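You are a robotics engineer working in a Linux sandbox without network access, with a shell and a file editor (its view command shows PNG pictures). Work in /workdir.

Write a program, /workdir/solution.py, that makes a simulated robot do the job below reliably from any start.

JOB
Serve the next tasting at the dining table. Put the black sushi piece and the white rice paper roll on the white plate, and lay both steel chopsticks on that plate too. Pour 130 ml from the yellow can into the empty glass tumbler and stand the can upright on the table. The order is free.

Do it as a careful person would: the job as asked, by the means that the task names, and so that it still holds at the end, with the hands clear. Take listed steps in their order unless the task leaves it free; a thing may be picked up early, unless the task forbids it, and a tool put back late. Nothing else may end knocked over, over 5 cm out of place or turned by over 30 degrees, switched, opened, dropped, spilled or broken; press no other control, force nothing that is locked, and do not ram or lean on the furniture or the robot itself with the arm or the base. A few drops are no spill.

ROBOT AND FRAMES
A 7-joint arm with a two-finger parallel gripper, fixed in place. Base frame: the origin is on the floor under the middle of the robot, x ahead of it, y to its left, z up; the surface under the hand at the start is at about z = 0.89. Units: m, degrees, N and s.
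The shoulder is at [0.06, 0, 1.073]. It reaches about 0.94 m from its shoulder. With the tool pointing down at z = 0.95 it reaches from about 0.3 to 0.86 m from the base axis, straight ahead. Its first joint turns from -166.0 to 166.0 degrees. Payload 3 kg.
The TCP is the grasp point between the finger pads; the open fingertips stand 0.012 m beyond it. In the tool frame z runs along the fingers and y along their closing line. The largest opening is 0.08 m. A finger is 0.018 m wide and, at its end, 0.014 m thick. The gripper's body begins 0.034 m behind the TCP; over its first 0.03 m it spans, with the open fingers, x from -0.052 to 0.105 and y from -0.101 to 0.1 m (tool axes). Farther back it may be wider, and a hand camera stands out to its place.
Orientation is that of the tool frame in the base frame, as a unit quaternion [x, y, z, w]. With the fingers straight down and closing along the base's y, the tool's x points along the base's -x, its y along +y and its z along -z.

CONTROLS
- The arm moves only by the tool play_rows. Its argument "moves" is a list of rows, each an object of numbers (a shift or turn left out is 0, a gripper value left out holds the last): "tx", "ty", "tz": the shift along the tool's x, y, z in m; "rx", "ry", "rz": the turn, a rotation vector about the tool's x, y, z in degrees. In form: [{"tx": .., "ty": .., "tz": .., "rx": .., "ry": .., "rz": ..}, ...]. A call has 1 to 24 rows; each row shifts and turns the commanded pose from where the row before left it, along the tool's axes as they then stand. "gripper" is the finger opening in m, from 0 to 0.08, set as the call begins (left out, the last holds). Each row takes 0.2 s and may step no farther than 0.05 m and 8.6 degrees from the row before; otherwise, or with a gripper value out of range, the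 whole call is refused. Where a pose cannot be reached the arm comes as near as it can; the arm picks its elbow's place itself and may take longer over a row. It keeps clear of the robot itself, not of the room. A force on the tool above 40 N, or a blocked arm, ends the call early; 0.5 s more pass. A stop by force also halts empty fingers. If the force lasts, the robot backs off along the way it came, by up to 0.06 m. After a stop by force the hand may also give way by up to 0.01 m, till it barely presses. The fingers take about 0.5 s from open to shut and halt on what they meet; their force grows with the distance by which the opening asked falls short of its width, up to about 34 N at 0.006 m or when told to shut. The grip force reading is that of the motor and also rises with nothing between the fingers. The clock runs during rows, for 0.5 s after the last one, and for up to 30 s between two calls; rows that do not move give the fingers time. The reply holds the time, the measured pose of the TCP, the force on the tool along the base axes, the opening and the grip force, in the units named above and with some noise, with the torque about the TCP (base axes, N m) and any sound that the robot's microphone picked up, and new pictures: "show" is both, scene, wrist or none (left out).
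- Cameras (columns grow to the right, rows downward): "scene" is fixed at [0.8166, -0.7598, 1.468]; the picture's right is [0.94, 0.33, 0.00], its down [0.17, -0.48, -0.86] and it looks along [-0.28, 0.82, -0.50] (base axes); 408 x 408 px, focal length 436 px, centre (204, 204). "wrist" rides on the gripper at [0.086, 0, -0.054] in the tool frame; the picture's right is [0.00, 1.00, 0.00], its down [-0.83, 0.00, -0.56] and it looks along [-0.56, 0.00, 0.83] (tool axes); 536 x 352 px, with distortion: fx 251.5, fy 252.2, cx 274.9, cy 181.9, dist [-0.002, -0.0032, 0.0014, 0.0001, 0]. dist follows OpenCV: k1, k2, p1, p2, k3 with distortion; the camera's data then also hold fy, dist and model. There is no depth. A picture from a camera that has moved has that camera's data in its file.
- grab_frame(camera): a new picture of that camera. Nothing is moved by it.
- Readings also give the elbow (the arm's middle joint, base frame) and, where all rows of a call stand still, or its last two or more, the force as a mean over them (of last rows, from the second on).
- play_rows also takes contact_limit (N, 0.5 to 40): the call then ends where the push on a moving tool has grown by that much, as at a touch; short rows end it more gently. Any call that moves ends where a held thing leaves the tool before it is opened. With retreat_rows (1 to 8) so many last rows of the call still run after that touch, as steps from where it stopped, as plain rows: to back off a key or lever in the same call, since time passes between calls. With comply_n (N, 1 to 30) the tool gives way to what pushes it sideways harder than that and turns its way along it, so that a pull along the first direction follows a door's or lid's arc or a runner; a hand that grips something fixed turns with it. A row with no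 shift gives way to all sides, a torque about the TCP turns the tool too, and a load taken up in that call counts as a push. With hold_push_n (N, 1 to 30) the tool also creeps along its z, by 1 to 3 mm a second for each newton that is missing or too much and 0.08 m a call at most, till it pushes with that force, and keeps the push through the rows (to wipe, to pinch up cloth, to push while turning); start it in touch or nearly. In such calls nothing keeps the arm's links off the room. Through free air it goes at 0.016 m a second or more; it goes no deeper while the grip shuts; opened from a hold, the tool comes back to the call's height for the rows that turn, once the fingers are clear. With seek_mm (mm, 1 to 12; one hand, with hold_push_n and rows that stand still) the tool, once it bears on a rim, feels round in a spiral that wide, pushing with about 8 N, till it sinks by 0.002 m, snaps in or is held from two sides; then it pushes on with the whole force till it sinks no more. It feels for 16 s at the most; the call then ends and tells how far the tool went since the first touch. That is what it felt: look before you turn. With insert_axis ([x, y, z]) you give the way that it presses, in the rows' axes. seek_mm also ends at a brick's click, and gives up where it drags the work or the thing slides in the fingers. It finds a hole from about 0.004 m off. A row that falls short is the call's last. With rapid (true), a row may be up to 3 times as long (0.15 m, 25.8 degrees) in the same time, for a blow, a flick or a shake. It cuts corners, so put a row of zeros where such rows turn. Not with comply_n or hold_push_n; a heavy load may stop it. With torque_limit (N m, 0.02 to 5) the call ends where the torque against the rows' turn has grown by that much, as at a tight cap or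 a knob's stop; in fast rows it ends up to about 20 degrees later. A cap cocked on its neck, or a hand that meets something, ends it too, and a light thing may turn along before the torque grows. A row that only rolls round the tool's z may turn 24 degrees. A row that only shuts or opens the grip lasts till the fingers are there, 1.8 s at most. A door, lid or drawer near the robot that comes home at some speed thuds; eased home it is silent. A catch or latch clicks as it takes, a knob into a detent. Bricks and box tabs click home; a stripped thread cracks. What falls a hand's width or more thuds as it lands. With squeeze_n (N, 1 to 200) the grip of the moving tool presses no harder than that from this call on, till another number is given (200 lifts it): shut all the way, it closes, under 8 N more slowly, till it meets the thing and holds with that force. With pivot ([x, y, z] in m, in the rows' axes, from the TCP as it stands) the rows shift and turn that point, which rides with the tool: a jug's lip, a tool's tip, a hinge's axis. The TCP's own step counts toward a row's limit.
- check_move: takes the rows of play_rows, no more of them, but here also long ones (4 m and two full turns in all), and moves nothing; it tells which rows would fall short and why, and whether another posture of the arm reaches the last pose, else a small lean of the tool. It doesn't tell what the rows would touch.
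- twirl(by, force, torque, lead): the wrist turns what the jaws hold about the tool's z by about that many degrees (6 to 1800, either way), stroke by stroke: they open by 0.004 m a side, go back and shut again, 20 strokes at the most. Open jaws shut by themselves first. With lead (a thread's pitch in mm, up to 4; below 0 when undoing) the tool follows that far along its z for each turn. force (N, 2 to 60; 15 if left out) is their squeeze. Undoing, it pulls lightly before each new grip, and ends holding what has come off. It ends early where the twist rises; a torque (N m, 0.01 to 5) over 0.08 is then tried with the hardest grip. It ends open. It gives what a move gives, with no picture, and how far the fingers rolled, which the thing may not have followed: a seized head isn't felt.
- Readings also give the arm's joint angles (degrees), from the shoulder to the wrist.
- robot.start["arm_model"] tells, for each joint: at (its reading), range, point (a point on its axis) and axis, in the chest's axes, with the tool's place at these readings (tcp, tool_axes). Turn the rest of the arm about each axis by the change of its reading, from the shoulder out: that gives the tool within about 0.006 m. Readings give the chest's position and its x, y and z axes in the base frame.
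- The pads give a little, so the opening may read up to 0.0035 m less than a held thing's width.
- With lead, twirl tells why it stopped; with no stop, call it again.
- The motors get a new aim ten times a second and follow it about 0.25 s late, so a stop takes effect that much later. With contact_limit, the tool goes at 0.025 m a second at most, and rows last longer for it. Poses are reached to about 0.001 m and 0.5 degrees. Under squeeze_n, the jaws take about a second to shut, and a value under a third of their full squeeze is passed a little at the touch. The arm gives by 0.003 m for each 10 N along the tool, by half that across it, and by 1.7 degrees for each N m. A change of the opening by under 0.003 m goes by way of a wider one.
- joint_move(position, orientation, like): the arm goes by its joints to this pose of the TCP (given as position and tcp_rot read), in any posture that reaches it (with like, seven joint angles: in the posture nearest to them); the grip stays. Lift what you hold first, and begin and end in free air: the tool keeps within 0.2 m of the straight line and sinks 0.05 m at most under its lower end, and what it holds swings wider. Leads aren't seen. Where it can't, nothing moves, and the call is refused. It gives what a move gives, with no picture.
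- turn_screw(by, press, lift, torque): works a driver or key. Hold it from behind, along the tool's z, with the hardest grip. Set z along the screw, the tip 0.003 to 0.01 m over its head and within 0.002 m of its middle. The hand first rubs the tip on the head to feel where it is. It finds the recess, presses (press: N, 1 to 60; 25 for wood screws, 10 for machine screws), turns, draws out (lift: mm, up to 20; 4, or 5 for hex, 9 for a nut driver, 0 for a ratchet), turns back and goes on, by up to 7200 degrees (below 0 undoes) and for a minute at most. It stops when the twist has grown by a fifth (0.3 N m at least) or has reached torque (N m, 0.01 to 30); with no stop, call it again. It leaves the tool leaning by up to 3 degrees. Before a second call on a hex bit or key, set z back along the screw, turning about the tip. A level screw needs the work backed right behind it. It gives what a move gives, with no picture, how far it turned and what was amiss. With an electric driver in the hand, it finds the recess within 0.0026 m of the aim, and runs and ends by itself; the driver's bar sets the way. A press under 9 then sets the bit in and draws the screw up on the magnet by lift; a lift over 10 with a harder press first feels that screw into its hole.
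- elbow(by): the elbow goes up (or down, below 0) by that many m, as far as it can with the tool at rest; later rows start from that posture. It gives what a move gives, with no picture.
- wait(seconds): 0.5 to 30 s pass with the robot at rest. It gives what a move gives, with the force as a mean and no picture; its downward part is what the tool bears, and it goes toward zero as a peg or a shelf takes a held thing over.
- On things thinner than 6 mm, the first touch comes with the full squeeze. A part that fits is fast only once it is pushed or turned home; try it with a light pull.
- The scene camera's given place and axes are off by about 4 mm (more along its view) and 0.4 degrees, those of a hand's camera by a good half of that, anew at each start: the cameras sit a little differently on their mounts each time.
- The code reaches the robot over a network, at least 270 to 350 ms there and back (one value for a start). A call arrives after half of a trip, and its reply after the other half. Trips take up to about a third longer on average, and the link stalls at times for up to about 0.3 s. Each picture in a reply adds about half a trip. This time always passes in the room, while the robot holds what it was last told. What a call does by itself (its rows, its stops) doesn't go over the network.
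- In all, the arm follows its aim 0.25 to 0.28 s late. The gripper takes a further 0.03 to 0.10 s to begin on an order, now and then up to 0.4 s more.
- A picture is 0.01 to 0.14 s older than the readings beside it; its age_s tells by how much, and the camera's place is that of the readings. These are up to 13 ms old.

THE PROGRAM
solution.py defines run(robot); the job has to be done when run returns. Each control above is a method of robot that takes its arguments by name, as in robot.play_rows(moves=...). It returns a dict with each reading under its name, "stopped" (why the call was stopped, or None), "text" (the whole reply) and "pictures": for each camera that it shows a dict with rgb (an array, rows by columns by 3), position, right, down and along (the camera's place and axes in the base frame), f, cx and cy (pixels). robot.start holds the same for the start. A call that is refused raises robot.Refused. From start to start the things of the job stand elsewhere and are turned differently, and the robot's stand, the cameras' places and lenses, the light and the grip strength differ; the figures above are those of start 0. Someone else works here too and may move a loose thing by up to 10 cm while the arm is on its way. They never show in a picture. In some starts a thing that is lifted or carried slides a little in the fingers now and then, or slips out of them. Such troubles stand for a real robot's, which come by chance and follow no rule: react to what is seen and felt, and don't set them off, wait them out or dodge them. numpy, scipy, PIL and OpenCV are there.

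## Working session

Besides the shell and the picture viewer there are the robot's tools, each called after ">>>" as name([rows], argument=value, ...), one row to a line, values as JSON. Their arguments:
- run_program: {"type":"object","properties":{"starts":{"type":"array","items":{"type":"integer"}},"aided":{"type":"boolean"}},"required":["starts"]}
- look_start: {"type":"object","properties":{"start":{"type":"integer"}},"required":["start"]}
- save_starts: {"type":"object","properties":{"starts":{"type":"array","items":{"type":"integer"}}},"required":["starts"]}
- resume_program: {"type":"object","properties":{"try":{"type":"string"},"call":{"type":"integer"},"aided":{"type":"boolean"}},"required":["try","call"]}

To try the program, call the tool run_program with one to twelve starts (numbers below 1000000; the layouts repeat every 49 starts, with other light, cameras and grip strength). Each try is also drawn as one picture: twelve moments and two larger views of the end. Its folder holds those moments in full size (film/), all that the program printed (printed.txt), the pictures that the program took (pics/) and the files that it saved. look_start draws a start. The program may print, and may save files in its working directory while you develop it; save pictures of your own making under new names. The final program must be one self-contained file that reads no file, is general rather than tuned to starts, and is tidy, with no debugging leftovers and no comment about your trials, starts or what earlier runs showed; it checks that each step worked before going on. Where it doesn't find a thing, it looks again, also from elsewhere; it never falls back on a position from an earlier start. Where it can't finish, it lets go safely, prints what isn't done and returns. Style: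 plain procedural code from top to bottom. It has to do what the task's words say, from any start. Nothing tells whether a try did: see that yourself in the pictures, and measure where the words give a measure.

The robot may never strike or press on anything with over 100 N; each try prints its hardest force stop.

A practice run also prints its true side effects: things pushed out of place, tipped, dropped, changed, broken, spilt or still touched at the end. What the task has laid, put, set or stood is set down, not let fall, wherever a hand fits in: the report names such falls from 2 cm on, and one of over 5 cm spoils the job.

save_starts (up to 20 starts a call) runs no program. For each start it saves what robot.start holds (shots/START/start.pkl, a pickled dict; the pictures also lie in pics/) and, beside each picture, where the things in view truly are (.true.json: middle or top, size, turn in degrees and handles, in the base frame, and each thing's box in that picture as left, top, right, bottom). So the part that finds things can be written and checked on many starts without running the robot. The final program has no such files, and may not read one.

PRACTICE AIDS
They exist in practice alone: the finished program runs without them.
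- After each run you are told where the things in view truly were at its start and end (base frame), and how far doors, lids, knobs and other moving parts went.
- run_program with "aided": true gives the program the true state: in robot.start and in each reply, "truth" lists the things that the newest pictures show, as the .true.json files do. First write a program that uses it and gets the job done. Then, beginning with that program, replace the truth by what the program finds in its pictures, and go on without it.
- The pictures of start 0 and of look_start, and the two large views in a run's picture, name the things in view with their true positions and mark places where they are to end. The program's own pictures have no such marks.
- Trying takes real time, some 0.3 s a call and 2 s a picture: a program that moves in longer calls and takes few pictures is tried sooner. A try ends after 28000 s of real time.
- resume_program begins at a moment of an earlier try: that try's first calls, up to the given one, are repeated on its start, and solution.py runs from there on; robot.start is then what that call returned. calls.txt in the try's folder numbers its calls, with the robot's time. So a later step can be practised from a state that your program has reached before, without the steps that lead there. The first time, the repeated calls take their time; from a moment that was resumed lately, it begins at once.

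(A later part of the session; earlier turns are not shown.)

```bash
cd /workdir; ls; wc -l src/*.py dev/*.py; cat dev/build.sh; cat dev/shim.py
```

```text
dev
pics
runs
shots
solution.py
src
start0
  149 src/p1_head.py
  163 src/p2_arm.py
  302 src/p3_vision.py
  111 src/p4_find.py
  180 src/p5_plan.py
  244 src/p6_steps.py
   38 dev/base.py
   25 dev/collect.py
   41 dev/kin.py
   36 dev/lib.py
   14 dev/mont.py
   37 dev/mot.py
   44 dev/shim.py
    7 dev/showlog.py
   31 dev/stats.py
   21 dev/t1.py
   14 dev/t_cal.py
   16 dev/t_close.py
   15 dev/t_false.py
   12 dev/t_lid.py
   17 dev/t_map.py
   10 dev/t_slide.py
   14 dev/t_su.py
   11 dev/t_sv.py
   20 dev/tab.py
 1572 total
cd /workdir; cat src/p[0-9]*.py > solution.py; [ "$1" = final ] || cat dev/shim.py >> solution.py; python -m py_compile solution.py; wc -l solution.py


# ======== development shim
import pickle, time, traceback
np.set_printoptions(precision=4, suppress=True, linewidth=200)
_LOG = []
def _say(*a):
    print('%6.1f' % state['reply'].get('t', 0), *a, file=open('log.txt', 'a'))
def _short(x):
    if isinstance(x, dict) and 'at' in x: return f"{x.get('key', x['name'])} {x['at'][:2]} yaw {x['yaw']:.0f} sc {x['score']:.2f}" + (f" open {x['opening']:.0f}" if 'opening' in x else '')
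    if isinstance(x, (list, tuple)): return f'<{len(x)}>'
    return str(x)[:90]
def _wrap(name):
    f = globals()[name]
    def g(*a, **k):
        try: r = f(*a, **k)
        except Trouble as e:
            if not hasattr(e, 'said'): e.said = 1; _say('TROUBLE in', name, e, pose()[0], state['reply']['gripper_width'])
            raise
        if name.startswith('see_'): _say('  ', name, f'[{len(a[0])}v n{len(_LOG)-1}]', _short(r))
        elif name in ('serving_grasps', 'can_grasps'): _say(name, len(r), *[(g[0].round(3).tolist(), round(float(np.degrees(np.arcsin(-g[1][2, 2])))), round(float(heading(*g))), round(float(c), 2)) for g, j, c in r[:1]])
        elif name == 'weigh': _say('weigh', a, round(r, 3), round((r - state.get('full', r)) / .00981, 1), 'tilt %.1f' % state.get('_tilt', 0))
        elif name == 'tilt_can': state['_tilt'] = a[2]
        elif name not in ('follow', 'check_unmoved'): _say(name, *[_short(x) for x in a], '->', _short(r), pose()[0], state['reply']['gripper_width'])
        return r
    globals()[name] = g
for _n in 'see_plate see_tumbler see_can see_chopstick see_sushi see_roll see_slide locate pick carry lower_to_touch serve weigh tilt_can serving_grasps can_grasps choose_layout stand_can follow check_unmoved serve_drink learn_table possible_pours'.split(): _wrap(_n)
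SEE = {k: globals()['see_' + k] for k in SEE}
_call = call
def call(control, **k):
    try: r = _call(control, **k)
    except Trouble as e: _say('REFUSED', e); raise
    if r.get('stopped') and 'as much as was asked' not in r['stopped']: _say('STOP', control, r['stopped'])
    if 'sound' in r['text'].lower() or 'thud' in r['text']: _say('SOUND', [l for l in r['text'].split('\n') if 'sound' in l.lower() or 'thud' in l])
    if control == 'check_move' and r['would fall short']: _say('CHECK', r['text'][:200].replace('\n', ' '))
    if control == 'grab_frame':
        h = state['held']
        _LOG.append(dict(pic=r['pictures']['wrist'], pose=pose(), width=state['reply']['gripper_width'], held=h and h['points'], t=state['reply'].get('t'), truth=r.get('truth'), known={k: dict(v, view=None) for k, v in known.items()}))
    return r
_run = run
def run(robot):
    try: _run(robot)
    finally:
        pickle.dump(dict(log=_LOG, **{k: state.get(k) for k in ('mount', 'tint', 'fixed', 'grid', 'layout', 'arm', 'axis')}), open('dev.pkl', 'wb'))
```

```bash
cd /workdir; cat src/p1_head.py src/p2_arm.py
```

```text
"""Serves a tasting: two chopsticks, the sushi piece and the rice paper roll go onto the plate,
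and 130 ml go from the can into the tumbler.

Things are found with the wrist camera, set down by touch, and the drink is measured by weight.
Lengths are in m, angles in degrees, places in the base frame. A pose is a pair (place, axes).
"""
import itertools

import cv2
import numpy as np
from scipy.ndimage import maximum_filter1d
from scipy.optimize import least_squares
from scipy.spatial.transform import Rotation

UP = np.array([0.0, 0.0, 1.0])
TABLE, BOARD, PLATE_FLOOR, PLATE_RIM, TUMBLER_RIM, CAN_TOP = 0.89, 0.945, 0.898, 0.91, 0.982, 1.01
CLUTTER_TOP, FOOD_TOP, BOX_TOP = 0.925, 0.992, 1.04
FREE_AIR = 1.1
NEARBY, EVERYWHERE = 0.14, 0.95

# Outlines from above: half length, half width, corner radius.
OUTLINE = {
    'table': (0.7, 0.4125, 0.01), 'board': (0.231, 0.18, 0.015), 'plate': (0.099, 0.099, 0.099),
    'tumbler': (0.0385, 0.0385, 0.0385), 'can': (0.033, 0.033, 0.033), 'lid': (0.028, 0.028, 0.028),
    'chopstick': (0.115, 0.002, 0.002), 'sushi': (0.02, 0.013, 0.012), 'roll': (0.047, 0.022, 0.018),
}
HEIGHT = {'plate': 0.02, 'tumbler': 0.092, 'can': 0.12, 'chopstick': 0.005, 'sushi': 0.031, 'roll': 0.047}

# The least score at which a close look counts as having found a thing.
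SURE = {'plate': 0.35, 'tumbler': 0.4, 'can': 0.25, 'chopstick': 0.5, 'sushi': 0.7, 'roll': 0.75}

# Opening on the way in, squeeze (N), and the least and greatest width of a good hold.
GRIP = {
    'chopstick': (0.03, 30, 0.001, 0.009), 'sushi': (0.056, 4, 0.012, 0.045),
    'roll': (0.064, 6, 0.03, 0.058), 'can': (0.08, 19, 0.052, 0.072),
}

# Places on the plate, along and across the way the chopsticks lie, in the order of serving.
SLOTS = {'chopstick 1': (0, 0.062), 'chopstick 2': (0, 0.036), 'sushi': (0.054, -0.026), 'roll': (-0.024, -0.02)}

PORTION = 130.0  # ml
NEWTON_PER_ML = 0.00981
ML_PER_DEGREE = 8.5  # what leaves the can for each further degree of tilt
CAN_PITCH = 45
CAN_HOLD = (0.004, 0.022)  # the can is held this far short of its axis and below its top
CAMERA = np.array([0.086, 0.0, -0.054])  # in the tool frame

state = {}  # the robot, its last reply, the pictures of the table and the thing in the hand
known = {}  # where each thing was last seen


class Trouble(Exception):
    """A step did not work."""


# ---------------------------------------------------------------- geometry

def direction(angle):
    a = np.radians(angle)
    return np.stack([np.cos(a), np.sin(a), 0 * a], -1)


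def spin(angle, axis=UP):
    return Rotation.from_rotvec(np.radians(angle) * axis).as_matrix()


def wrap(angle):
    return (angle + 180) % 360 - 180


def at_height(p, z):
    return np.array([p[0], p[1], z])


def apart(a, b):
    return np.linalg.norm((a - b)[..., :2], axis=-1)


def bearing(p):
    """Direction of a place as seen from the arm's first axis."""
    d = p - state['axis']
    return np.degrees(np.arctan2(d[..., 1], d[..., 0]))


def reach(p):
    return apart(p, state['axis'])


def polar(angle, radius, z):
    return at_height(state['axis'] + radius * direction(angle), z)


def tool_axes(azimuth, pitch):
    """Fingers pointing toward azimuth and by pitch below the level, with the camera on top."""
    u, b = direction(azimuth), np.radians(pitch)
    x, z = np.sin(b) * u + np.cos(b) * UP, np.cos(b) * u - np.sin(b) * UP
    return np.stack([x, np.cross(z, x), z], -1)


def heading(p, axes):
    """The tool's turn about the vertical against its bearing, counted as the last joint runs."""
    twist = np.degrees(np.arctan2(-axes[..., 1, 0] - axes[..., 0, 1], axes[..., 1, 1] - axes[..., 0, 0]))
    return wrap(twist - bearing(p) - 42) + 42


def outside(name, along, across):
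    """Distance from the outline of a thing, below 0 within it."""
    length, width, corner = OUTLINE[name]
    a, b = abs(along) - length + corner, abs(across) - width + corner
    return np.hypot(np.maximum(a, 0), np.maximum(b, 0)) + np.minimum(np.maximum(a, b), 0) - corner


def distance_to(thing, points):
    d = points - thing['at']
    return outside(thing['name'], d @ direction(thing['yaw']), d @ direction(thing['yaw'] + 90))


def level_grid(centre, half, step, z):
    ticks = step * np.arange(-round(half / step), round(half / step) + 1)
    x, y = np.meshgrid(centre[0] + ticks, centre[1] + ticks)
    return np.stack([x, y, z + 0 * x], -1)


def block(x, y, z):
    """Points that fill a box with these ranges."""
    ticks = [np.linspace(lo, hi, 1 + int(np.ceil((hi - lo) / 0.014))) for lo, hi in (x, y, z)]
    return np.stack(np.meshgrid(*ticks), -1).reshape(-1, 3)


def finger_points(opening):
    """The two fingers in the tool frame."""
    sections = ((0.012, 0, 0.014), (-0.008, 0, 0.016), (-0.034, 0.005, 0.027))
    one = np.array([(x, opening / 2 + y, z) for x in (-0.009, 0.009) for z, *sides in sections for y in sides])
    return [one, one * [1, -1, 1]]


def body_points(thing):
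    """Points that fill a thing where it stands."""
    length, width, _ = OUTLINE[thing['name']]
    points = block((-length, length), (-width, width), (0, HEIGHT[thing['name']]))
    points = points[outside(thing['name'], points[:, 0], points[:, 1]) < 0.003]
    return points @ spin(thing['yaw']).T + at_height(thing['at'], thing['foot'])


# Palm, camera, the box across from it and the wrist, in the tool frame.
HAND = np.concatenate([
    block((-0.022, 0.022), (-0.101, 0.101), (-0.09, -0.034)), block((0.07, 0.11), (-0.018, 0.018), (-0.08, -0.04)),
    block((-0.052, -0.025), (-0.02, 0.02), (-0.075, -0.036)), block((-0.06, 0.06), (-0.06, 0.06), (-0.24, -0.115))[::3],
])


# ---------------------------------------------------------------- the arm

def learn_arm(start):
    model, chest, frame = start['arm_model'], np.array(start['chest position']), np.array(start['chest axes'])
    axis = np.array(model['axis']) @ frame
    state['arm'] = dict(
        at=np.radians(model['at']), range=np.radians(model['range']), point=np.array(model['point']) @ frame + chest,
        axis=axis / np.linalg.norm(axis, axis=1, keepdims=True), tcp=model['tcp'] @ frame + chest,
        tool=Rotation.from_matrix((np.array(model['tool_axes']) @ frame).T).as_matrix())
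    state['axis'] = at_height(state['arm']['point'][0], 0)


def forward(joints):
    """Places, axes and Jacobians of the tool for rows of joint angles in radians."""
    arm = state['arm']
    turn, shift, axes, points = np.tile(np.eye(3), (len(joints), 1, 1)), 0, [], []
    for axis, point, angle in zip(arm['axis'], arm['point'], (joints - arm['at']).T):
        axes.append(turn @ axis)
        points.append(turn @ point + shift)
        turn = turn @ Rotation.from_rotvec(np.outer(angle, axis)).as_matrix()
        shift = points[-1] - turn @ point
    tcp, axes, points = turn @ arm['tcp'] + shift, np.stack(axes, 1), np.stack(points, 1)
    return tcp, turn @ arm['tool'], np.concatenate([np.cross(axes, tcp[:, None] - points), 0.3 * axes], 2).swapaxes(1, 2)


def solve(poses, joints=None):
    """Joint angles for each pose, and the room in degrees that they leave: below 0 for a pose out of reach."""
    places, axes = (np.array(part) for part in zip(*poses))
    low, high = state['arm']['range'].T
    if joints is None:
        joints = np.tile(np.radians([0, 10, 0, 110, 0, 65, 0]), (len(places), 1))
        joints[:, 0], joints[:, 6] = np.radians(bearing(places)), -np.radians(heading(places, axes))
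    for settling in np.arange(30) >= 24:
        tcp, tool, jacobian = forward(joints)
        miss = np.c_[places - tcp, 0.3 * Rotation.from_matrix(axes @ tool.swapaxes(1, 2)).as_rotvec()]
        ease = -0.25 * ((2 * joints - low - high) / (high - low)) ** 5 - 0.05 * joints * (np.arange(7) == 2)
        ease = (ease * ~settling)[..., None]
        damped = jacobian @ jacobian.swapaxes(1, 2) + 1e-4 * np.eye(6)
        step = (ease + jacobian.swapaxes(1, 2) @ np.linalg.solve(damped, miss[..., None] - jacobian @ ease))[..., 0]
        joints = np.clip(joints + step / np.maximum(1, abs(step).max(1, keepdims=True) / 0.3), low, high)
    room = np.minimum(joints - low, high - joints).min(1)
    room = np.degrees(np.minimum(room, joints[:, 3] - np.radians(27)))
    return joints, np.where(np.linalg.norm(miss, axis=1) < 0.002, room, -90)


def solve_paths(paths):
    """For paths of equal length: the joint angles at their ends and the least room on the way."""
    joints, least = None, np.inf
    for poses in zip(*paths):
        joints, room = solve(poses, joints)
        least = np.minimum(least, room)
    return joints, least


def call(control, **arguments):
    try:
        reply = getattr(state['robot'], control)(**arguments)
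    except state['robot'].Refused as refusal:
        raise Trouble(f'{control} was refused: {refusal}')
    if 'position' in reply:
        state['reply'] = reply
    return reply


def pose():
    return np.array(state['reply']['position']), Rotation.from_quat(state['reply']['tcp_rot']).as_matrix()


def rows_along(path, step, turn):
    """Rows that lead from the present pose through the poses of a path."""
    rows = []
    for (p0, axes0), (p1, axes1) in zip([pose(), *path], path):
        rotation = Rotation.from_matrix(axes0.T @ axes1).as_rotvec(degrees=True)
        count = max(1, int(np.ceil(max(np.linalg.norm(p1 - p0) / step, np.linalg.norm(rotation) / turn))))
        for i in range(count):
            shift = (axes0 @ spin(i / count, rotation)).T @ (p1 - p0)
            rows.append(dict(zip(('tx', 'ty', 'tz', 'rx', 'ry', 'rz'), (np.r_[shift, rotation] / count).tolist())))
    return rows


def can_follow(path):
    some = [path[i] for i in np.unique(np.linspace(0, len(path) - 1, 24).round().astype(int))]
    return not call('check_move', moves=rows_along(some, np.inf, np.inf))['would fall short']


def check_hold():
    """Raises if the thing that was in the hand is gone; it is then sought below where that happened."""
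    held = state['held']
    if held and state['reply']['gripper_width'] < GRIP[held['name']][2]:
        known[held['key']]['at'] = at_height(pose()[0], held['at'][2])
        state['held'] = None
        raise Trouble(f"the {held['name']} slipped out of the fingers")


def follow(path, step=0.025, **options):
    """Moves along a path. Tells whether a touch ended the move, which only a move with contact_limit may do."""
    rows = rows_along(path, step, 6.0) + [{}]
    for first in range(0, len(rows), 24):
        stopped = call('play_rows', moves=rows[first:first + 24], **options)['stopped']
        if stopped and 'force' not in stopped:
            call('play_rows', moves=[{}] * 5)
        check_hold()
        if stopped and 'contact_limit' in options and 'force' in stopped:
            return True
        if stopped:
            raise Trouble(f'a move was stopped: {stopped}')
    (p, axes), (goal, goal_axes) = pose(), path[-1]
    if np.linalg.norm(p - goal) > 0.012 or Rotation.from_matrix(axes.T @ goal_axes).magnitude() > np.radians(3):
        raise Trouble('a move fell short')
    return False


def set_fingers(opening, **options):
    call('play_rows', moves=[{}], gripper=float(np.clip(opening, 0, 0.08)), **options)
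    return call('play_rows', moves=[{}] * 2)['gripper_width']


def above(p, axes):
    """The pose in free air over a low one; far out it is drawn in, to stay within reach."""
    rise = max(0, FREE_AIR - p[2])
    return polar(bearing(p), reach(p) - 0.35 * rise * (reach(p) > 0.68), p[2] + rise), axes


def rise():
    p, axes = pose()
    if p[2] < FREE_AIR - 0.015:
        back = p - 0.04 * axes[:, 2]
        follow([(back, axes), above(back, axes)])


def jump(goal, joints):
    """Takes the empty hand through free air to a pose; tells whether it got there."""
    rise()
    try:
        call('joint_move', position=goal[0].tolist(), orientation=Rotation.from_matrix(goal[1]).as_quat().tolist(),
             like=np.degrees(joints).tolist())
    except Trouble:
        return False
    return np.linalg.norm(pose()[0] - goal[0]) < 0.01


def lower_to_touch(z, margin, force):
    """Lowers the hand until it feels the support that is expected with the hand at height z."""
    p, axes = pose()
    follow([(at_height(p, min(p[2], z + margin)), axes)], 0.004, contact_limit=force + 1)
    for _ in range(4):
        before = pose()[0][2]
        if not follow([(at_height(p, z - 0.012), axes)], 0.001, contact_limit=force):
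            raise Trouble('nothing was felt below the hand')
        if pose()[0][2] < z + 0.004 or pose()[0][2] > before - 0.002:
            break
    if pose()[0][2] > z + margin + 0.005:
        raise Trouble('something is in the way below the hand')


def weigh(seconds):
    """Mean upward force on the hand."""
    count = int(np.ceil(seconds / 30))
    force = np.mean([call('wait', seconds=seconds / count)['mean force'][2] for _ in range(count)])
    check_hold()
    return force
```

```bash
cd /workdir; cat src/p3_vision.py
```

```text
# ---------------------------------------------------------------- seeing

def camera_pose(view, mount):
    """Place and axes of the camera, corrected by the shift and turn by which it sits off its mount."""
    axes = np.array([view['right'], view['down'], view['along']]).T
    return view['position'] + axes @ mount[:3], axes @ Rotation.from_rotvec(mount[3:]).as_matrix()


def project(view, points):
    position, axes = camera_pose(view, state['mount'])
    d = (points - position) @ axes
    depth = np.maximum(d[..., 2], 0.001)
    x, y = np.clip(d[..., 0] / depth, -2, 2), np.clip(d[..., 1] / depth, -2, 2)
    k1, k2, p1, p2, k3 = view['dist']
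    r2 = x * x + y * y
    radial = 1 + np.minimum(r2, 2) * (k1 + np.minimum(r2, 2) * (k2 + np.minimum(r2, 2) * k3))
    u = view['cx'] + view['f'] * (x * radial + 2 * p1 * x * y + p2 * (r2 + 2 * x * x))
    v = view['cy'] + view['fy'] * (y * radial + p1 * (r2 + 2 * y * y) + 2 * p2 * x * y)
    return np.stack([u, v], -1).astype(np.float32)


def make_view(picture, hidden):
    """A picture in which the bodies spanned by the given sets of points are blanked out."""
    blank = np.zeros(picture['rgb'].shape[:2], np.uint8)
    for points in hidden:
        cv2.fillConvexPoly(blank, cv2.convexHull(project(picture, points).astype(np.int32)), 1)
    whole = picture['rgb'].astype(np.float32) + 4
    return dict(picture, whole=whole, rgb=np.where(spread(blank, 21)[..., None] > 0, np.float32(np.nan), whole))


def photograph():
    p, axes = pose()
    hidden = finger_points(state['reply']['gripper_width']) + ([state['held']['points']] if state['held'] else [])
    return make_view(call('grab_frame', camera='wrist')['pictures']['wrist'], [p + points @ axes.T for points in hidden])


def table_tint(views):
    """Colour cast of the camera, taken from the grey table top."""
    rgb = np.concatenate([view['rgb'][::4, ::4].reshape(-1, 3) for view in views])
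    colour = rgb / rgb[:, 1:2]
    tint = np.ones(3, np.float32)
    for spread in (0.25, 0.12, 0.06):
        tint = np.median(colour[abs(colour - tint).max(1) < spread], 0)
    return tint


def sample(view, grid):
    """Log brightness, red/green and blue/green at the points of a grid; nan where they are not seen."""
    rgb = cv2.remap(view['rgb'], project(view, grid), None, cv2.INTER_LINEAR, borderValue=(np.nan,) * 3) / state['tint']
    return np.log(rgb.mean(-1)), rgb[..., 0] / rgb[..., 1], rgb[..., 2] / rgb[..., 1]


def is_grey(red, blue):
    return (abs(red - 1) < 0.075) & (abs(blue - 1) < 0.075)


def is_wood(red, blue):
    return (red > 1.07) & (red < 1.26) & (blue > 0.64) & (blue < 0.9)


def is_cardboard(red, blue):
    return (red > 1.24) & (red < 1.45) & (blue > 0.5) & (blue < 0.73)


def is_yellow(red, blue):
    return (red > 1.02) & (red < 1.27) & (blue < 0.6)


def colourful(red, blue):
    """0 for greys and browns, above 0 for reds and purples, below 0 for greens and yellows."""
    return red - 1 - 0.75 * (1 - blue)


def smooth(image, sigma):
    seen = np.isfinite(image).astype(np.float32)
    return cv2.GaussianBlur(np.nan_to_num(image), (0, 0), sigma) / (cv2.GaussianBlur(seen, (0, 0), sigma) + 1e-6)


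def background(light, size):
    """The median around each point: it keeps the edges of areas and drops thin lines."""
    filled = np.where(np.isfinite(light), light, smooth(light, size / 2))
    coded = np.clip((filled - 2.4) * 80, 0, 255).astype(np.uint8)
    return (cv2.medianBlur(coded, int(size) | 1) + 0.5).astype(np.float32) / 80 + 2.4


def spread(image, size):
    """The greatest value around each point."""
    return cv2.dilate(image.astype(np.float32), cv2.getStructuringElement(cv2.MORPH_ELLIPSE, (int(size) | 1,) * 2))


def closed(image, size):
    return -spread(-spread(image, size), size)


def evidence(views, grid, cue):
    """Mean of a cue over the views that see each point of a grid, 0 where none does."""
    total, count = np.zeros(grid.shape[:2], np.float32), np.zeros(grid.shape[:2], np.float32)
    for view in views:
        rows, columns = np.nonzero(np.isfinite(sample(view, grid[::8, ::8])[0]))
        if len(rows):
            part = np.s_[max(8 * rows.min() - 8, 0):8 * rows.max() + 8, max(8 * columns.min() - 8, 0):8 * columns.max() + 8]
            light, red, blue = sample(view, grid[part])
            total[part] += np.where(np.isfinite(light), cue(light, red, blue), 0)
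            count[part] += np.isfinite(light)
    return total / np.maximum(count, 1)


def match(name, grid, allowed, bands, yaws=(0,)):
    """Best place and turn of an outline. A band (image, from, to, weight) scores the image's mean at those distances from it."""
    step = grid[0, 1, 0] - grid[0, 0, 0]
    patch = level_grid((0, 0), np.hypot(*OUTLINE[name][:2]) + max(band[2] for band in bands), step, 0)
    best = dict(name=name, score=-np.inf)
    for yaw in yaws:
        d = outside(name, patch @ direction(yaw), patch @ direction(yaw + 90)).astype(np.float32)
        score = np.where(allowed, 0.0, -9.0)
        for image, lo, hi, weight in bands:
            mask = np.clip(np.minimum(d - lo, hi - d) / step + 0.5, 0, 1)
            score += weight * cv2.filter2D(image, -1, mask / mask.sum(), borderType=cv2.BORDER_CONSTANT)
        i = np.unravel_index(np.argmax(score), score.shape)
        if score[i] > best['score']:
            around = np.s_[max(i[0] - 3, 0):i[0] + 4, max(i[1] - 3, 0):i[1] + 4]
            peak = np.maximum(score[around] - score[i] + 0.15 * abs(score[i]), 0) + 1e-9
            best.update(at=np.tensordot(peak, grid[around]) / peak.sum(), yaw=float(yaw), score=float(score[i]))
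    return best


def window(name, near, radius, step, z, avoid=()):
    """A grid around near, and the places in it where the middle of a thing may be."""
    grid = level_grid(near, radius + OUTLINE[name][0] + 0.02, step, z)
    allowed = (np.linalg.norm((grid - near)[..., :2], axis=-1) < radius) & (reach(grid) < 1.05)
    if 'table' in known:
        allowed &= distance_to(known['table'], grid) < 0
    for thing in avoid:
        allowed &= distance_to(thing, grid) > 0.012
    return grid, allowed


def support(points):
    """Height of what a thing rests on at these places."""
    z = np.where(distance_to(known['board'], points) < 0, BOARD, TABLE)
    return np.where(distance_to(known['plate'], points) < 0, PLATE_FLOOR, z)


def resting_height(name, p):
    z = float(support(p))
    return PLATE_RIM if name == 'chopstick' and z == PLATE_FLOOR else z if name in ('chopstick', 'sushi', 'roll') else TABLE


def see_board(views, near, radius):
    grid, allowed = window('board', near, radius, 0.006, BOARD)
    wood = evidence(views, grid, lambda light, red, blue: is_wood(red, blue))
    return match('board', grid, allowed, [(wood, -0.03, 0, 1), (wood, 0, 0.03, -1)], np.arange(0, 180, 2))


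def see_table(views, near, radius):
    grid, allowed = window('table', near, radius, 0.012, TABLE)
    grey = evidence(views, grid, lambda light, red, blue: 2 * is_grey(red, blue) - 1)
    return match('table', grid, allowed, [(grey, -0.06, 0, 0.5), (grey, 0, 0.06, -0.5)], np.arange(0, 180, 1.5))


def see_plate(views, near, radius, avoid=()):
    step = 0.003 if radius > NEARBY else 0.001
    grid, allowed = window('plate', near, radius, step, PLATE_RIM, avoid)
    edge = evidence(views, grid, lambda light, red, blue: np.clip((light - smooth(light, 0.008 / step)) / 0.15, -1, 1))
    return match('plate', grid, allowed, [(edge, -0.006, 0, 0.5), (edge, 0, 0.006, -0.5)])


def see_tumbler(views, near, radius, avoid=()):
    step = 0.0015 if radius > NEARBY else 0.001
    grid, allowed = window('tumbler', near, radius, step, TUMBLER_RIM, [known['board'], known['plate'], *avoid])
    rim = evidence(views, grid, lambda light, red, blue: np.minimum(abs(light - background(light, 0.011 / step)) / 0.15, 1))
    return match('tumbler', grid, allowed, [(rim, -0.001, 0.001, 1), (rim, 0.003, 0.008, -0.7), (rim, -0.008, -0.003, -0.3)])


def see_can(views, near, radius, avoid=()):
    step = 0.002 if radius > NEARBY else 0.0007
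    grid, allowed = window('can', near, radius, step, CAN_TOP, avoid)
    yellow = evidence(views, grid, lambda light, red, blue: is_yellow(red, blue))
    return dict(match('lid', grid, allowed, [(yellow, 0, 0.004, 1), (yellow, -0.008, 0, -1)]), name='can')


def see_chopstick(views, near, radius, avoid=()):
    step, foot = (0.003, TABLE) if radius > NEARBY else (0.0015, resting_height('chopstick', near))
    grid, allowed = window('chopstick', near, radius, step, foot + 0.003, avoid)

    def on_plain_ground(light, red, blue):
        ground = background(light, 0.02 / step)
        even = spread(ground, 0.014 / step) + spread(-ground, 0.014 / step) < 0.3
        plain = is_grey(smooth(red, 0.006 / step), smooth(blue, 0.006 / step)) | (foot == BOARD)
        return even * plain * np.minimum(abs(light - ground) / 0.12, 1)

    line = evidence(views, grid, on_plain_ground)
    return match('chopstick', grid, allowed, [(line, -1, 0, 1), (line, 0.006, 0.013, -1)], np.arange(0, 180, 900 * step))


def see_sushi(views, near, radius, avoid=()):
    step = 0.003 if radius > NEARBY else 0.001
    grid, allowed = window('sushi', near, radius, step, 0.02, avoid)
    under = support(grid)
    grid[..., 2] += under

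    def dark_or_speckled(light, red, blue):
        dark = smooth(light, 0.02 / step) - light > 0.5
        speckled = smooth(abs(light - smooth(light, 0.002 / step)), 0.001 / step) > 0.09
        return closed(dark | speckled | (abs(colourful(red, blue)) > 0.12), 0.007 / step)

    body = evidence(views, grid, dark_or_speckled)
    busy = np.maximum(body, (under == BOARD) * evidence(views, grid, lambda light, red, blue: ~is_wood(red, blue)))
    green = evidence(views, grid, lambda light, red, blue: spread((red < 1.05) & (blue < 0.8), 0.04 / step))
    purple = evidence(views, grid, lambda light, red, blue: spread((red > 1.3) & (blue > 1.15), 0.04 / step))
    bands = [(body + 0.4 * green * purple, -1, 0, 1), (body, 0, 0.004, -0.3), (busy, 0.005, 0.02, -1.2)]
    return match('sushi', grid, allowed, bands, np.arange(0, 180, 10))


def see_roll(views, near, radius, avoid=()):
    step = 0.003 if radius > NEARBY else 0.0015
    grid, allowed = window('roll', near, radius, step, 0.028, avoid)
    under = support(grid)
    grid[..., 2] += under

    def pale(margin):
        return evidence(views, grid, lambda light, red, blue: (
            (red < 1.08) & (blue > 0.86) & (light > smooth(light, 0.04 / step) + margin)))

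    filling = evidence(views, grid, lambda light, red, blue: abs(colourful(red, blue)) > 0.1)
    leaves = evidence(views, grid, lambda light, red, blue: spread((red < 0.87) & (blue < 0.85) & (blue > 0.6), 0.06 / step))
    body = np.maximum(filling * leaves, np.where(under == BOARD, pale(-0.25), (under == TABLE) * pale(0.2)))
    body = closed(body, 0.008 / step)
    bands = [(body, -1, 0, 1), (body, 0.002, 0.014, -1), (leaves, -1, 0, 0.4)]
    return match('roll', grid, allowed, bands, np.arange(0, 180, 5))


def see_opening(views, can):
    """Direction from the middle of the lid to its hole, which is dark and plain and lies across from the ring pull."""
    patch = level_grid((0, 0), 0.022, 0.0005, 0)
    grid, lid = patch + at_height(can['at'], CAN_TOP - 0.002), np.linalg.norm(patch, axis=-1) < 0.021
    dark = evidence(views, grid, lambda light, red, blue: np.clip((np.nanmedian(light) - light) / 0.2, -1, 1))
    busy = evidence(views, grid, lambda light, red, blue: np.minimum(abs(light - smooth(light, 4)) / 0.08, 1))

    def score(yaw):
        along, across = patch @ direction(yaw), patch @ direction(yaw + 90)
        size = np.hypot((along - 0.013) / 0.007, across / 0.0105)
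        hole, border = size < 0.8, lid & (size > 1.15) & (size < 1.7)
        pull = lid & (along < 0.002) & (abs(across) < 0.008)
        return dark[hole].mean() - dark[border].mean() + busy[pull].mean() - busy[hole].mean()

    return max(np.arange(0, 360, 3.0), key=score)


def see_slide(view):
    """How far the lid of the held can has moved since the fingers shut, in the base axes of that moment."""
    can, step = state['held'], 0.0005

    def edges(rgb, half, z):
        light = sample(dict(can['view'], rgb=rgb), level_grid(can['at'], half, step, z))[0]
        return np.nan_to_num(np.minimum(abs(light - smooth(light, 2)) / 0.08, 1) - 0.3)

    before = edges(can['view']['whole'], 0.033, CAN_TOP) * (np.linalg.norm(level_grid((0, 0), 0.033, step, 0), axis=-1) < 0.033)
    drops = np.arange(-0.004, 0.022, 0.001)
    scores = np.array([cv2.matchTemplate(edges(view['whole'], 0.045, CAN_TOP - drop), before.astype(np.float32), cv2.TM_CCORR_NORMED)
                       for drop in drops])
    k, row, column = np.unravel_index(np.argmax(scores), scores.shape)
    return np.array([column * step - 0.012, row * step - 0.012, -drops[k]])


def fit_mount(views, plate):
    """The camera's shift and turn on its mount under which all views show the plate in one place."""
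    rim = plate['at'] + 0.105 * direction(np.arange(0, 360, 10))[None]
    rays = []
    for view in views:
        seen = see_plate([view], plate['at'], 0.02)
        if np.isfinite(sample(view, rim)[0]).mean() > 0.8 and seen['score'] > SURE['plate']:
            position, axes = camera_pose(view, state['mount'])
            rays.append((view, (seen['at'] - position) @ axes))

    def misfit(x):
        poses = [camera_pose(view, x[:6]) for view, _ in rays]
        ends = [p + axes @ ray * (PLATE_RIM - p[2]) / (axes @ ray)[2] for (p, axes), (_, ray) in zip(poses, rays)]
        return np.r_[np.ravel([end[:2] - x[6:] for end in ends]) / 0.0005, x[:3] / 0.0025, x[3:6] / 0.004]

    return least_squares(misfit, np.r_[np.zeros(6), plate['at'][:2]], x_scale=0.001, loss='soft_l1').x[:6]


def map_heights(views):
    """Notes how high whatever stands on the table may be, cell by cell."""
    grid = level_grid(known['table']['at'], 0.85, 0.008, 0)

    def in_all_views(z, cue):
        return evidence(views, grid + z * UP, cue) > 0.85

    on_board = distance_to(known['board'], grid) < 0
    clutter = in_all_views(TABLE + 0.01, lambda light, red, blue: ~is_grey(red, blue) | (abs(light - background(light, 21)) > 0.35))
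    food = on_board & in_all_views(BOARD + 0.025, lambda light, red, blue: ~is_wood(red, blue))
    boxes = ~on_board & in_all_views(TABLE + 0.09, lambda light, red, blue: is_cardboard(red, blue))
    boxes = spread(-spread(-closed(boxes, 3), 3), 5) > 0
    state['grid'] = grid
    state['fixed'] = np.select([boxes, food, on_board, clutter], [BOX_TOP, FOOD_TOP, BOARD, CLUTTER_TOP], TABLE)


SEE = {'plate': see_plate, 'tumbler': see_tumbler, 'can': see_can, 'chopstick': see_chopstick, 'sushi': see_sushi, 'roll': see_roll}
```

```bash
cd /workdir; cat src/p4_find.py src/p5_plan.py
```

```text
# ---------------------------------------------------------------- finding things

def kind(key):
    return key.split()[0]


def twins(key):
    return [thing for other, thing in known.items() if other != key and thing['name'] == kind(key)]


def is_on_plate(thing):
    return apart(thing['at'], known['plate']['at']) < 0.078


def remember(key, thing):
    """Notes where a thing is. It then counts as an obstacle by its own outline, not by the height map."""
    if key == 'plate' and key in known:
        for served in (known[other] for other in SLOTS if other in known and is_on_plate(known[other])):
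            served['at'] = served['at'] + thing['at'] - known[key]['at']
    known[key] = dict(thing, key=key, foot=resting_height(thing['name'], thing['at']))
    if 'fixed' in state:
        covered = distance_to(thing, state['grid']) < 0.012
        state['fixed'][covered] = np.where(distance_to(known['board'], state['grid'][covered]) < 0, BOARD, TABLE)
    return known[key]


def look_at(target, slant, used):
    """A picture of a place from a side that is not in the list of used ones; slant is the view's run per unit of fall."""
    options = list(itertools.product(bearing(target) + np.arange(-180, 180, 15), slant + np.array([0, 0.2, 0.45])))
    poses = []
    for azimuth, run in options:
        axes = tool_axes(azimuth, 68 - np.degrees(np.arctan(run)))
        poses.append((at_height(target, 1.21) - run * (1.21 - target[2]) * direction(azimuth) - axes @ CAMERA, axes))
    joints, room = solve(poses)
    azimuths, runs = np.array(options).T
    travel = abs(np.degrees(joints) - state['reply']['joint angles']).max(1)
    score = np.minimum(room, 15) - 60 * runs - 0.02 * travel - sum(0.12 * np.maximum(0, 90 - abs(wrap(azimuths - a))) for a in used)
    for i in np.argsort(-score)[:10]:
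        if room[i] > 0 and jump(poses[i], joints[i]):
            used.append(azimuths[i])
            return photograph()
    raise Trouble('a place could not be looked at')


def survey():
    """Pictures of the whole table from above; each time they are taken from other places."""
    count = state['surveys'] = state.get('surveys', 0) + 1
    angles = np.arange(88, -67, -22) if count % 2 else np.arange(-77, 100, 22)
    views = []
    for angle in angles:
        axes = tool_axes(angle - 90, 56)
        goal = polar(angle, 0.55 if count % 2 else 0.6, 1.4) - axes @ CAMERA, axes
        if jump(goal, solve([goal])[0][0]):
            views.append(photograph())
    if len(views) < 4:
        raise Trouble('the table could not be looked over')
    return views


def inspect(key, guess):
    """Looks closely for a thing around a guess. Gives the thing, or None."""
    name = kind(key)
    slant = {'can': 0.45, 'plate': 0.25, 'tumbler': 0.25, 'chopstick': 0.15}.get(name, 0.08)
    used = []
    for _ in range(3):
        views = [look_at(guess['at'], slant, used) for _ in range(2)]
        found = SEE[name](views, guess['at'], NEARBY, twins(key))
        if found['score'] > SURE[name] and apart(found['at'], guess['at']) < 0.025:
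            return dict(found, opening=see_opening(views, found)) if name == 'can' else found
        guess = max((SEE[name]([view], guess['at'], NEARBY, twins(key)) for view in views), key=lambda thing: thing['score'])
        if guess['score'] < 0.8 * SURE[name]:
            break
    return None


def locate(key):
    """Finds a thing where it was last seen or, failing that, anywhere on the table."""
    found = inspect(key, known[key]) if key in known else None
    if not found:
        views, rejected = survey(), twins(key)
        while not found and len(rejected) < 3:
            rejected.append(SEE[kind(key)](views, known['table']['at'], EVERYWHERE, rejected))
            found = inspect(key, rejected[-1])
    if not found:
        raise Trouble(f'the {kind(key)} was not found')
    return remember(key, found)


def learn_table():
    """Finds the table and what is on it, and corrects the camera's mount by looks at the plate."""
    known.clear()
    state.pop('fixed', None)
    views = survey()
    state['tint'] = table_tint(views)
    ahead = polar(0, 0.4, TABLE)
    plate = see_plate(views, ahead, EVERYWHERE)
    if plate['score'] < SURE['plate']:
        raise Trouble('the plate was not found')
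    used = []
    state['mount'] = fit_mount(views + [look_at(plate['at'], 0.25, used) for _ in range(3)], plate)
    known['board'] = see_board(views, ahead, 0.8)
    known['table'] = see_table(views, known['board']['at'], 0.4)
    if known['board']['score'] < 0.45 or known['table']['score'] < 0.25:
        raise Trouble('the table with the board was not made out')
    map_heights(views)
    for key in ('plate', 'tumbler', 'can', *SLOTS):
        thing = SEE[kind(key)](views, known['table']['at'], EVERYWHERE, twins(key))
        if thing['score'] > 0.6 * SURE[kind(key)]:
            remember(key, thing)


# ---------------------------------------------------------------- planning

def obstacles(*without):
    """The height map with the known things and the robot's own column in it, a little widened."""
    grid, fixed = state['grid'], state['fixed']
    heights = np.where(fixed == FOOD_TOP, np.maximum(spread(-spread(-fixed, 3), 3), BOARD), fixed)
    for key, thing in known.items():
        if 'foot' in thing and key not in without:
            covered = distance_to(thing, grid) < 0.004
            heights[covered] = np.maximum(heights[covered], thing['foot'] + HEIGHT[thing['name']])
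    heights[reach(grid) < 0.11] = FREE_AIR
    return spread(heights, 3)


def depth_in(heights, points):
    """How far each point lies below the height map."""
    grid = state['grid']
    cells = np.clip(((points - grid[0, 0])[:, :2] / (grid[0, 1, 0] - grid[0, 0, 0])).round().astype(int), 0, len(grid) - 1)
    return heights[cells[:, 1], cells[:, 0]] - points[:, 2]


def crowding(heights, poses, points=HAND):
    """For each pose: 0 where points of the tool keep clear of everything, else a cost that grows with the overlap."""
    overlap = np.array([np.maximum(depth_in(heights, p + points @ axes.T) + 0.005, 0) for p, axes in poses])
    return overlap.max(1) / 0.004 + overlap.sum(1) / 0.1


def cramp(room):
    """The cost of being near the limits of the joints."""
    return np.where(room < 2, np.inf, np.maximum(0, 12 - room) / 8)


def moved(thing, grasp, centre, turn, foot):
    """The hand's pose when a thing in this grasp has been turned and stood on another place."""
    p = centre + spin(turn) @ (grasp[0] - thing['at'])
    return at_height(p, grasp[0][2] + foot - thing['foot']), spin(turn) @ grasp[1]


def slot_poses(key, thing, grasp, layout):
    """The hand's two poses, half a turn apart, that put a thing on its place on the plate."""
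    centre = known['plate']['at'] + spin(layout) @ np.r_[SLOTS[key], 0]
    return [moved(thing, grasp, centre, layout + flip - thing['yaw'], resting_height(thing['name'], centre)) for flip in (0, 180)]


def choose_layout():
    """The way the chopsticks are to lie, so that the hand has room at each place on the plate."""
    layouts = bearing(known['plate']['at']) + np.arange(0, 360, 15)
    heights = spread(obstacles('plate', *SLOTS), 5)
    poses = [(at_height(known['plate']['at'] + spin(layout) @ np.r_[slot, 0], 0.92), tool_axes(layout + flip, pitch))
             for layout in layouts for slot in SLOTS.values() for pitch in (90, 65) for flip in (0, 180)]
    cost = (np.minimum(cramp(solve(poses)[1]), 9) + crowding(heights, poses)).reshape(len(layouts), -1, 2)
    return layouts[np.argmin(cost.min(2).sum(1) + 0.3 * cost.mean((1, 2)) + 0.1 * abs(np.cos(np.radians(layouts - layouts[0]))))]


def approach(grasp):
    """From a grasp back out into free air."""
    p, axes = grasp
    before = p - 0.065 * axes[:, 2], axes
    return [grasp, (p + 0.02 * UP, axes), before, above(*before)]


def rank_grasps(thing, grasps, cost):
    """The grasps that the arm can make, best first, each with the joint angles for the pose above it."""
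    heights = obstacles(thing['key'])
    joints, room = solve_paths([approach(grasp) for grasp in grasps])
    fingers = np.concatenate(finger_points(GRIP[thing['name']][0]))
    beside = np.where(heights > thing['foot'] + 0.015, heights, 0)
    cost = cost + cramp(room) + crowding(heights, grasps) + 0.15 * crowding(beside, grasps, fingers)
    cost += crowding(heights, [approach(grasp)[2] for grasp in grasps])
    for p, axes in state['blocked']:
        cost += [2.0 * (apart(p, grasp[0]) < 0.015 and abs(axes - grasp[1]).max() < 0.2) for grasp in grasps]
    return [(grasps[i], joints[i], cost[i]) for i in np.argsort(cost) if np.isfinite(cost[i])]


def serving_grasps(thing):
    """Grasps across a chopstick or a piece of food from which it can also be put on the plate."""
    pitches, rolls, shifts, lift = {
        'chopstick': ((100, 90, 80, 70, 62, 55), (0,), (0, -0.02, 0.02, -0.04, 0.04, -0.06, 0.06, -0.08, 0.08), 0.002),
        'sushi': ((100, 90, 80, 70, 60), (0, -10, 10, -18, 18), (0,), 0.005),
        'roll': ((100, 90, 80, 72, 65, 58), (0, -8, 8, -16, 16), (0, -0.012, 0.012), 0.013),
    }[thing['name']]
    along = direction(thing['yaw'])
    grasps, cost = [], []
    for flip, pitch, roll, shift in itertools.product((0, 180), pitches, rolls, shifts):
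        axes = spin(roll, along) @ tool_axes(thing['yaw'] + flip, pitch)
        tips = -(np.concatenate(finger_points(GRIP[thing['name']][0])) @ axes[2]).min()
        grasps.append((at_height(thing['at'] + shift * along, thing['foot'] + max(tips + 0.002, 0.012 + lift)), axes))
        cost.append(abs(pitch - 90) / 25 + abs(roll) / 14 + 0.8 * (shift / max(max(shifts), 0.01)) ** 2)
    places = [p for grasp in grasps for p in slot_poses(thing['key'], thing, grasp, state['layout'])]
    placing = cramp(solve(places)[1]) + crowding(obstacles(thing['key']), places)
    return rank_grasps(thing, grasps, np.array(cost) + placing.reshape(-1, 2).min(1))


def can_grasp(centre, azimuth, pitch=CAN_PITCH):
    return at_height(centre, CAN_TOP - CAN_HOLD[1]) - CAN_HOLD[0] * direction(azimuth), tool_axes(azimuth, pitch)


def pour_pose(pour, tilt, slide=np.zeros(3)):
    """The hand's pose at a tilt of the can. The can pours toward pour['toward'], which is pour['offset'] left of the
    fingers' azimuth; its lip sinks toward the tumbler as far as the can's wall and foot allow. slide is in tool axes."""
    ahead, azimuth, a = direction(pour['toward']), pour['toward'] - pour['offset'], np.radians(tilt)
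    turn, axes = spin(tilt, np.cross(UP, ahead)), tool_axes(azimuth, CAN_PITCH)
    for_wall, for_foot = (0.016 + 0.028 * np.cos(a)) / max(np.sin(a), 0.01), 0.12 * np.cos(a) + 0.006 * np.sin(a) - 0.027
    lip = at_height(known['tumbler']['at'], TUMBLER_RIM + min(0.135, max(for_wall, for_foot)))
    lip -= ahead * (0.012 + 0.001 * max(0, 45 - tilt))
    return lip - turn @ (CAN_HOLD[1] * UP + CAN_HOLD[0] * direction(azimuth) + axes @ slide + 0.026 * ahead), turn @ axes


def possible_pours():
    """The ways in which the arm can tilt the can over the tumbler, best first."""
    pours = [dict(offset=offset, toward=bearing(known['tumbler']['at']) + side)
             for offset in range(-45, 46, 15) for side in range(-180, 180, 15)]
    paths = [[pour_pose(pour, tilt) for tilt in (0, 25, 45, 65, 80, 95)] for pour in pours]
    p, axes = can_grasp(np.zeros(3), 0)
    load = np.concatenate([HAND, (body_points(dict(name='can', at=np.zeros(3), yaw=0, foot=TABLE)) - p) @ axes])
    heights = obstacles('can', 'tumbler')
    room = solve_paths(paths)[1]
    cost = cramp(room - 4) - room / 100 + [crowding(heights, path, load).max() for path in paths]
    return [dict(pours[i], cost=cost[i]) for i in np.argsort(cost) if cost[i] < 1.5]


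def pours_for(pours, offset):
    """The pours that suit a can whose hole lies this far left of the fingers' azimuth, best first."""
    fitting = [dict(pour, cost=pour['cost'] + abs(wrap(offset - pour['offset'])) / 12) for pour in pours]
    return sorted((pour for pour in fitting if abs(wrap(offset - pour['offset'])) <= 15), key=lambda pour: pour['cost'])


def can_grasps(can, pours):
    """Grasps of the can; those from which it can be poured at once come first."""
    options = list(itertools.product(bearing(can['at']) + np.arange(-180, 180, 7.5), (CAN_PITCH, 36, 28)))
    fitting = [pours_for(pours, can['opening'] - azimuth) if pitch == CAN_PITCH else [] for azimuth, pitch in options]
    cost = np.array([fit[0]['cost'] if fit else 3.5 + (CAN_PITCH - pitch) / 10 for fit, (_, pitch) in zip(fitting, options)])
    cost += [abs(wrap(azimuth - bearing(can['at']))) / 400 for azimuth, _ in options]
    return rank_grasps(can, [can_grasp(can['at'], *option) for option in options], cost)


def standing_poses(pours):
    """Poses that stand the held can on a free part of the table. Given pours, it is to suit one of them when taken anew."""
    can, grid, heights = state['held'], state['grid'], obstacles('can')
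    gap = 0.008 * cv2.distanceTransform((heights < TABLE + 0.003).astype(np.uint8), cv2.DIST_L2, 5)
    free = (gap > 0.045) & (distance_to(known['table'], grid) < -0.08) & (reach(grid) > 0.38) & (reach(grid) < 0.8)
    cost = np.where(free, apart(grid, pose()[0]) + 3 * np.maximum(0, 0.09 - gap) + 2 * np.maximum(0, reach(grid) - 0.62), np.inf)
    spots = []
    while len(spots) < 6 and np.isfinite(cost.min()):
        spots.append(grid[np.unravel_index(np.argmin(cost), cost.shape)])
        cost[apart(grid, spots[-1]) < 0.06] = np.inf
    turns, options = np.arange(0, 360, 10), []
    for order, spot in enumerate(spots + [can['at']]):
        poses = [moved(can, can['grasp'], spot, turn, TABLE) for turn in turns]
        cost = cramp(solve_paths([approach(p) for p in poses])[1]) + crowding(heights, poses) + 0.15 * order
        cost += [abs(heading(*p) - heading(*pose())) / 150 for p in poses]
        if pours:
            again = [can_grasp(spot, azimuth) for azimuth in turns]
            ease = cramp(solve_paths([approach(p) for p in again])[1] - 4) + crowding(heights, again)
            fit = np.array([(pours_for(pours, can['opening'] + turn) or [dict(cost=9)])[0]['cost'] for turn in turns])
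            cost += [np.minimum(ease + fit[(i - np.arange(len(turns))) % len(turns)], 9).min() for i in range(len(turns))]
        options += [(c, p, dict(can, at=at_height(spot, CAN_TOP))) for c, p in zip(cost, poses) if np.isfinite(c)]
    return [option[1:] for option in sorted(options, key=lambda option: option[0])]


def route(goal):
    """A way for the held thing to a place over a goal: drawn in, swung round and put out, a little over all that is below."""
    (p0, axes0), (p1, axes1) = pose(), goal
    turn = heading(p1, axes1) + bearing(p1) - heading(p0, axes0) - bearing(p0)
    lean = Rotation.from_matrix(axes0.T @ spin(-turn) @ axes1).as_rotvec(degrees=True)
    inner = np.minimum([reach(p0), reach(p1)], 0.62 if apart(p0, p1) > 0.15 or abs(turn) > 30 else 1)
    corners = np.array([(reach(p0), 0), (inner[0], 0), (inner[1], 1), (reach(p1), 1)])
    swing = max(apart(polar(bearing(p0), inner[0], 0), polar(bearing(p1), inner[1], 0)), abs(turn) * 0.004)
    marks = np.cumsum([0, reach(p0) - inner[0], swing + 1e-6, reach(p1) - inner[1]])
    steps = np.linspace(0, marks[-1], 2 + int(marks[-1] / 0.02))
    poses = [(polar(bearing(p0) + s * (bearing(p1) - bearing(p0)), r, 0), spin(s * turn) @ axes0 @ spin(s, lean))
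             for r, s in zip(*(np.interp(steps, marks, column) for column in corners.T))]
    held = state['held']
    heights, points = obstacles(held['key']), np.concatenate([HAND, held['points'] + held['slide'], *finger_points(held['width'])])
    z = maximum_filter1d([depth_in(heights, p + points @ axes.T).max() + 0.02 for p, axes in poses], 3)
    z[0], z[-1] = max(z[0], p0[2]), max(z[-1], p1[2])
    z = (z - 0.015 * abs(np.subtract.outer(range(len(z)), range(len(z))))).max(1)
    return [(p + height * UP, axes) for (p, axes), height in zip(poses, z)]
```

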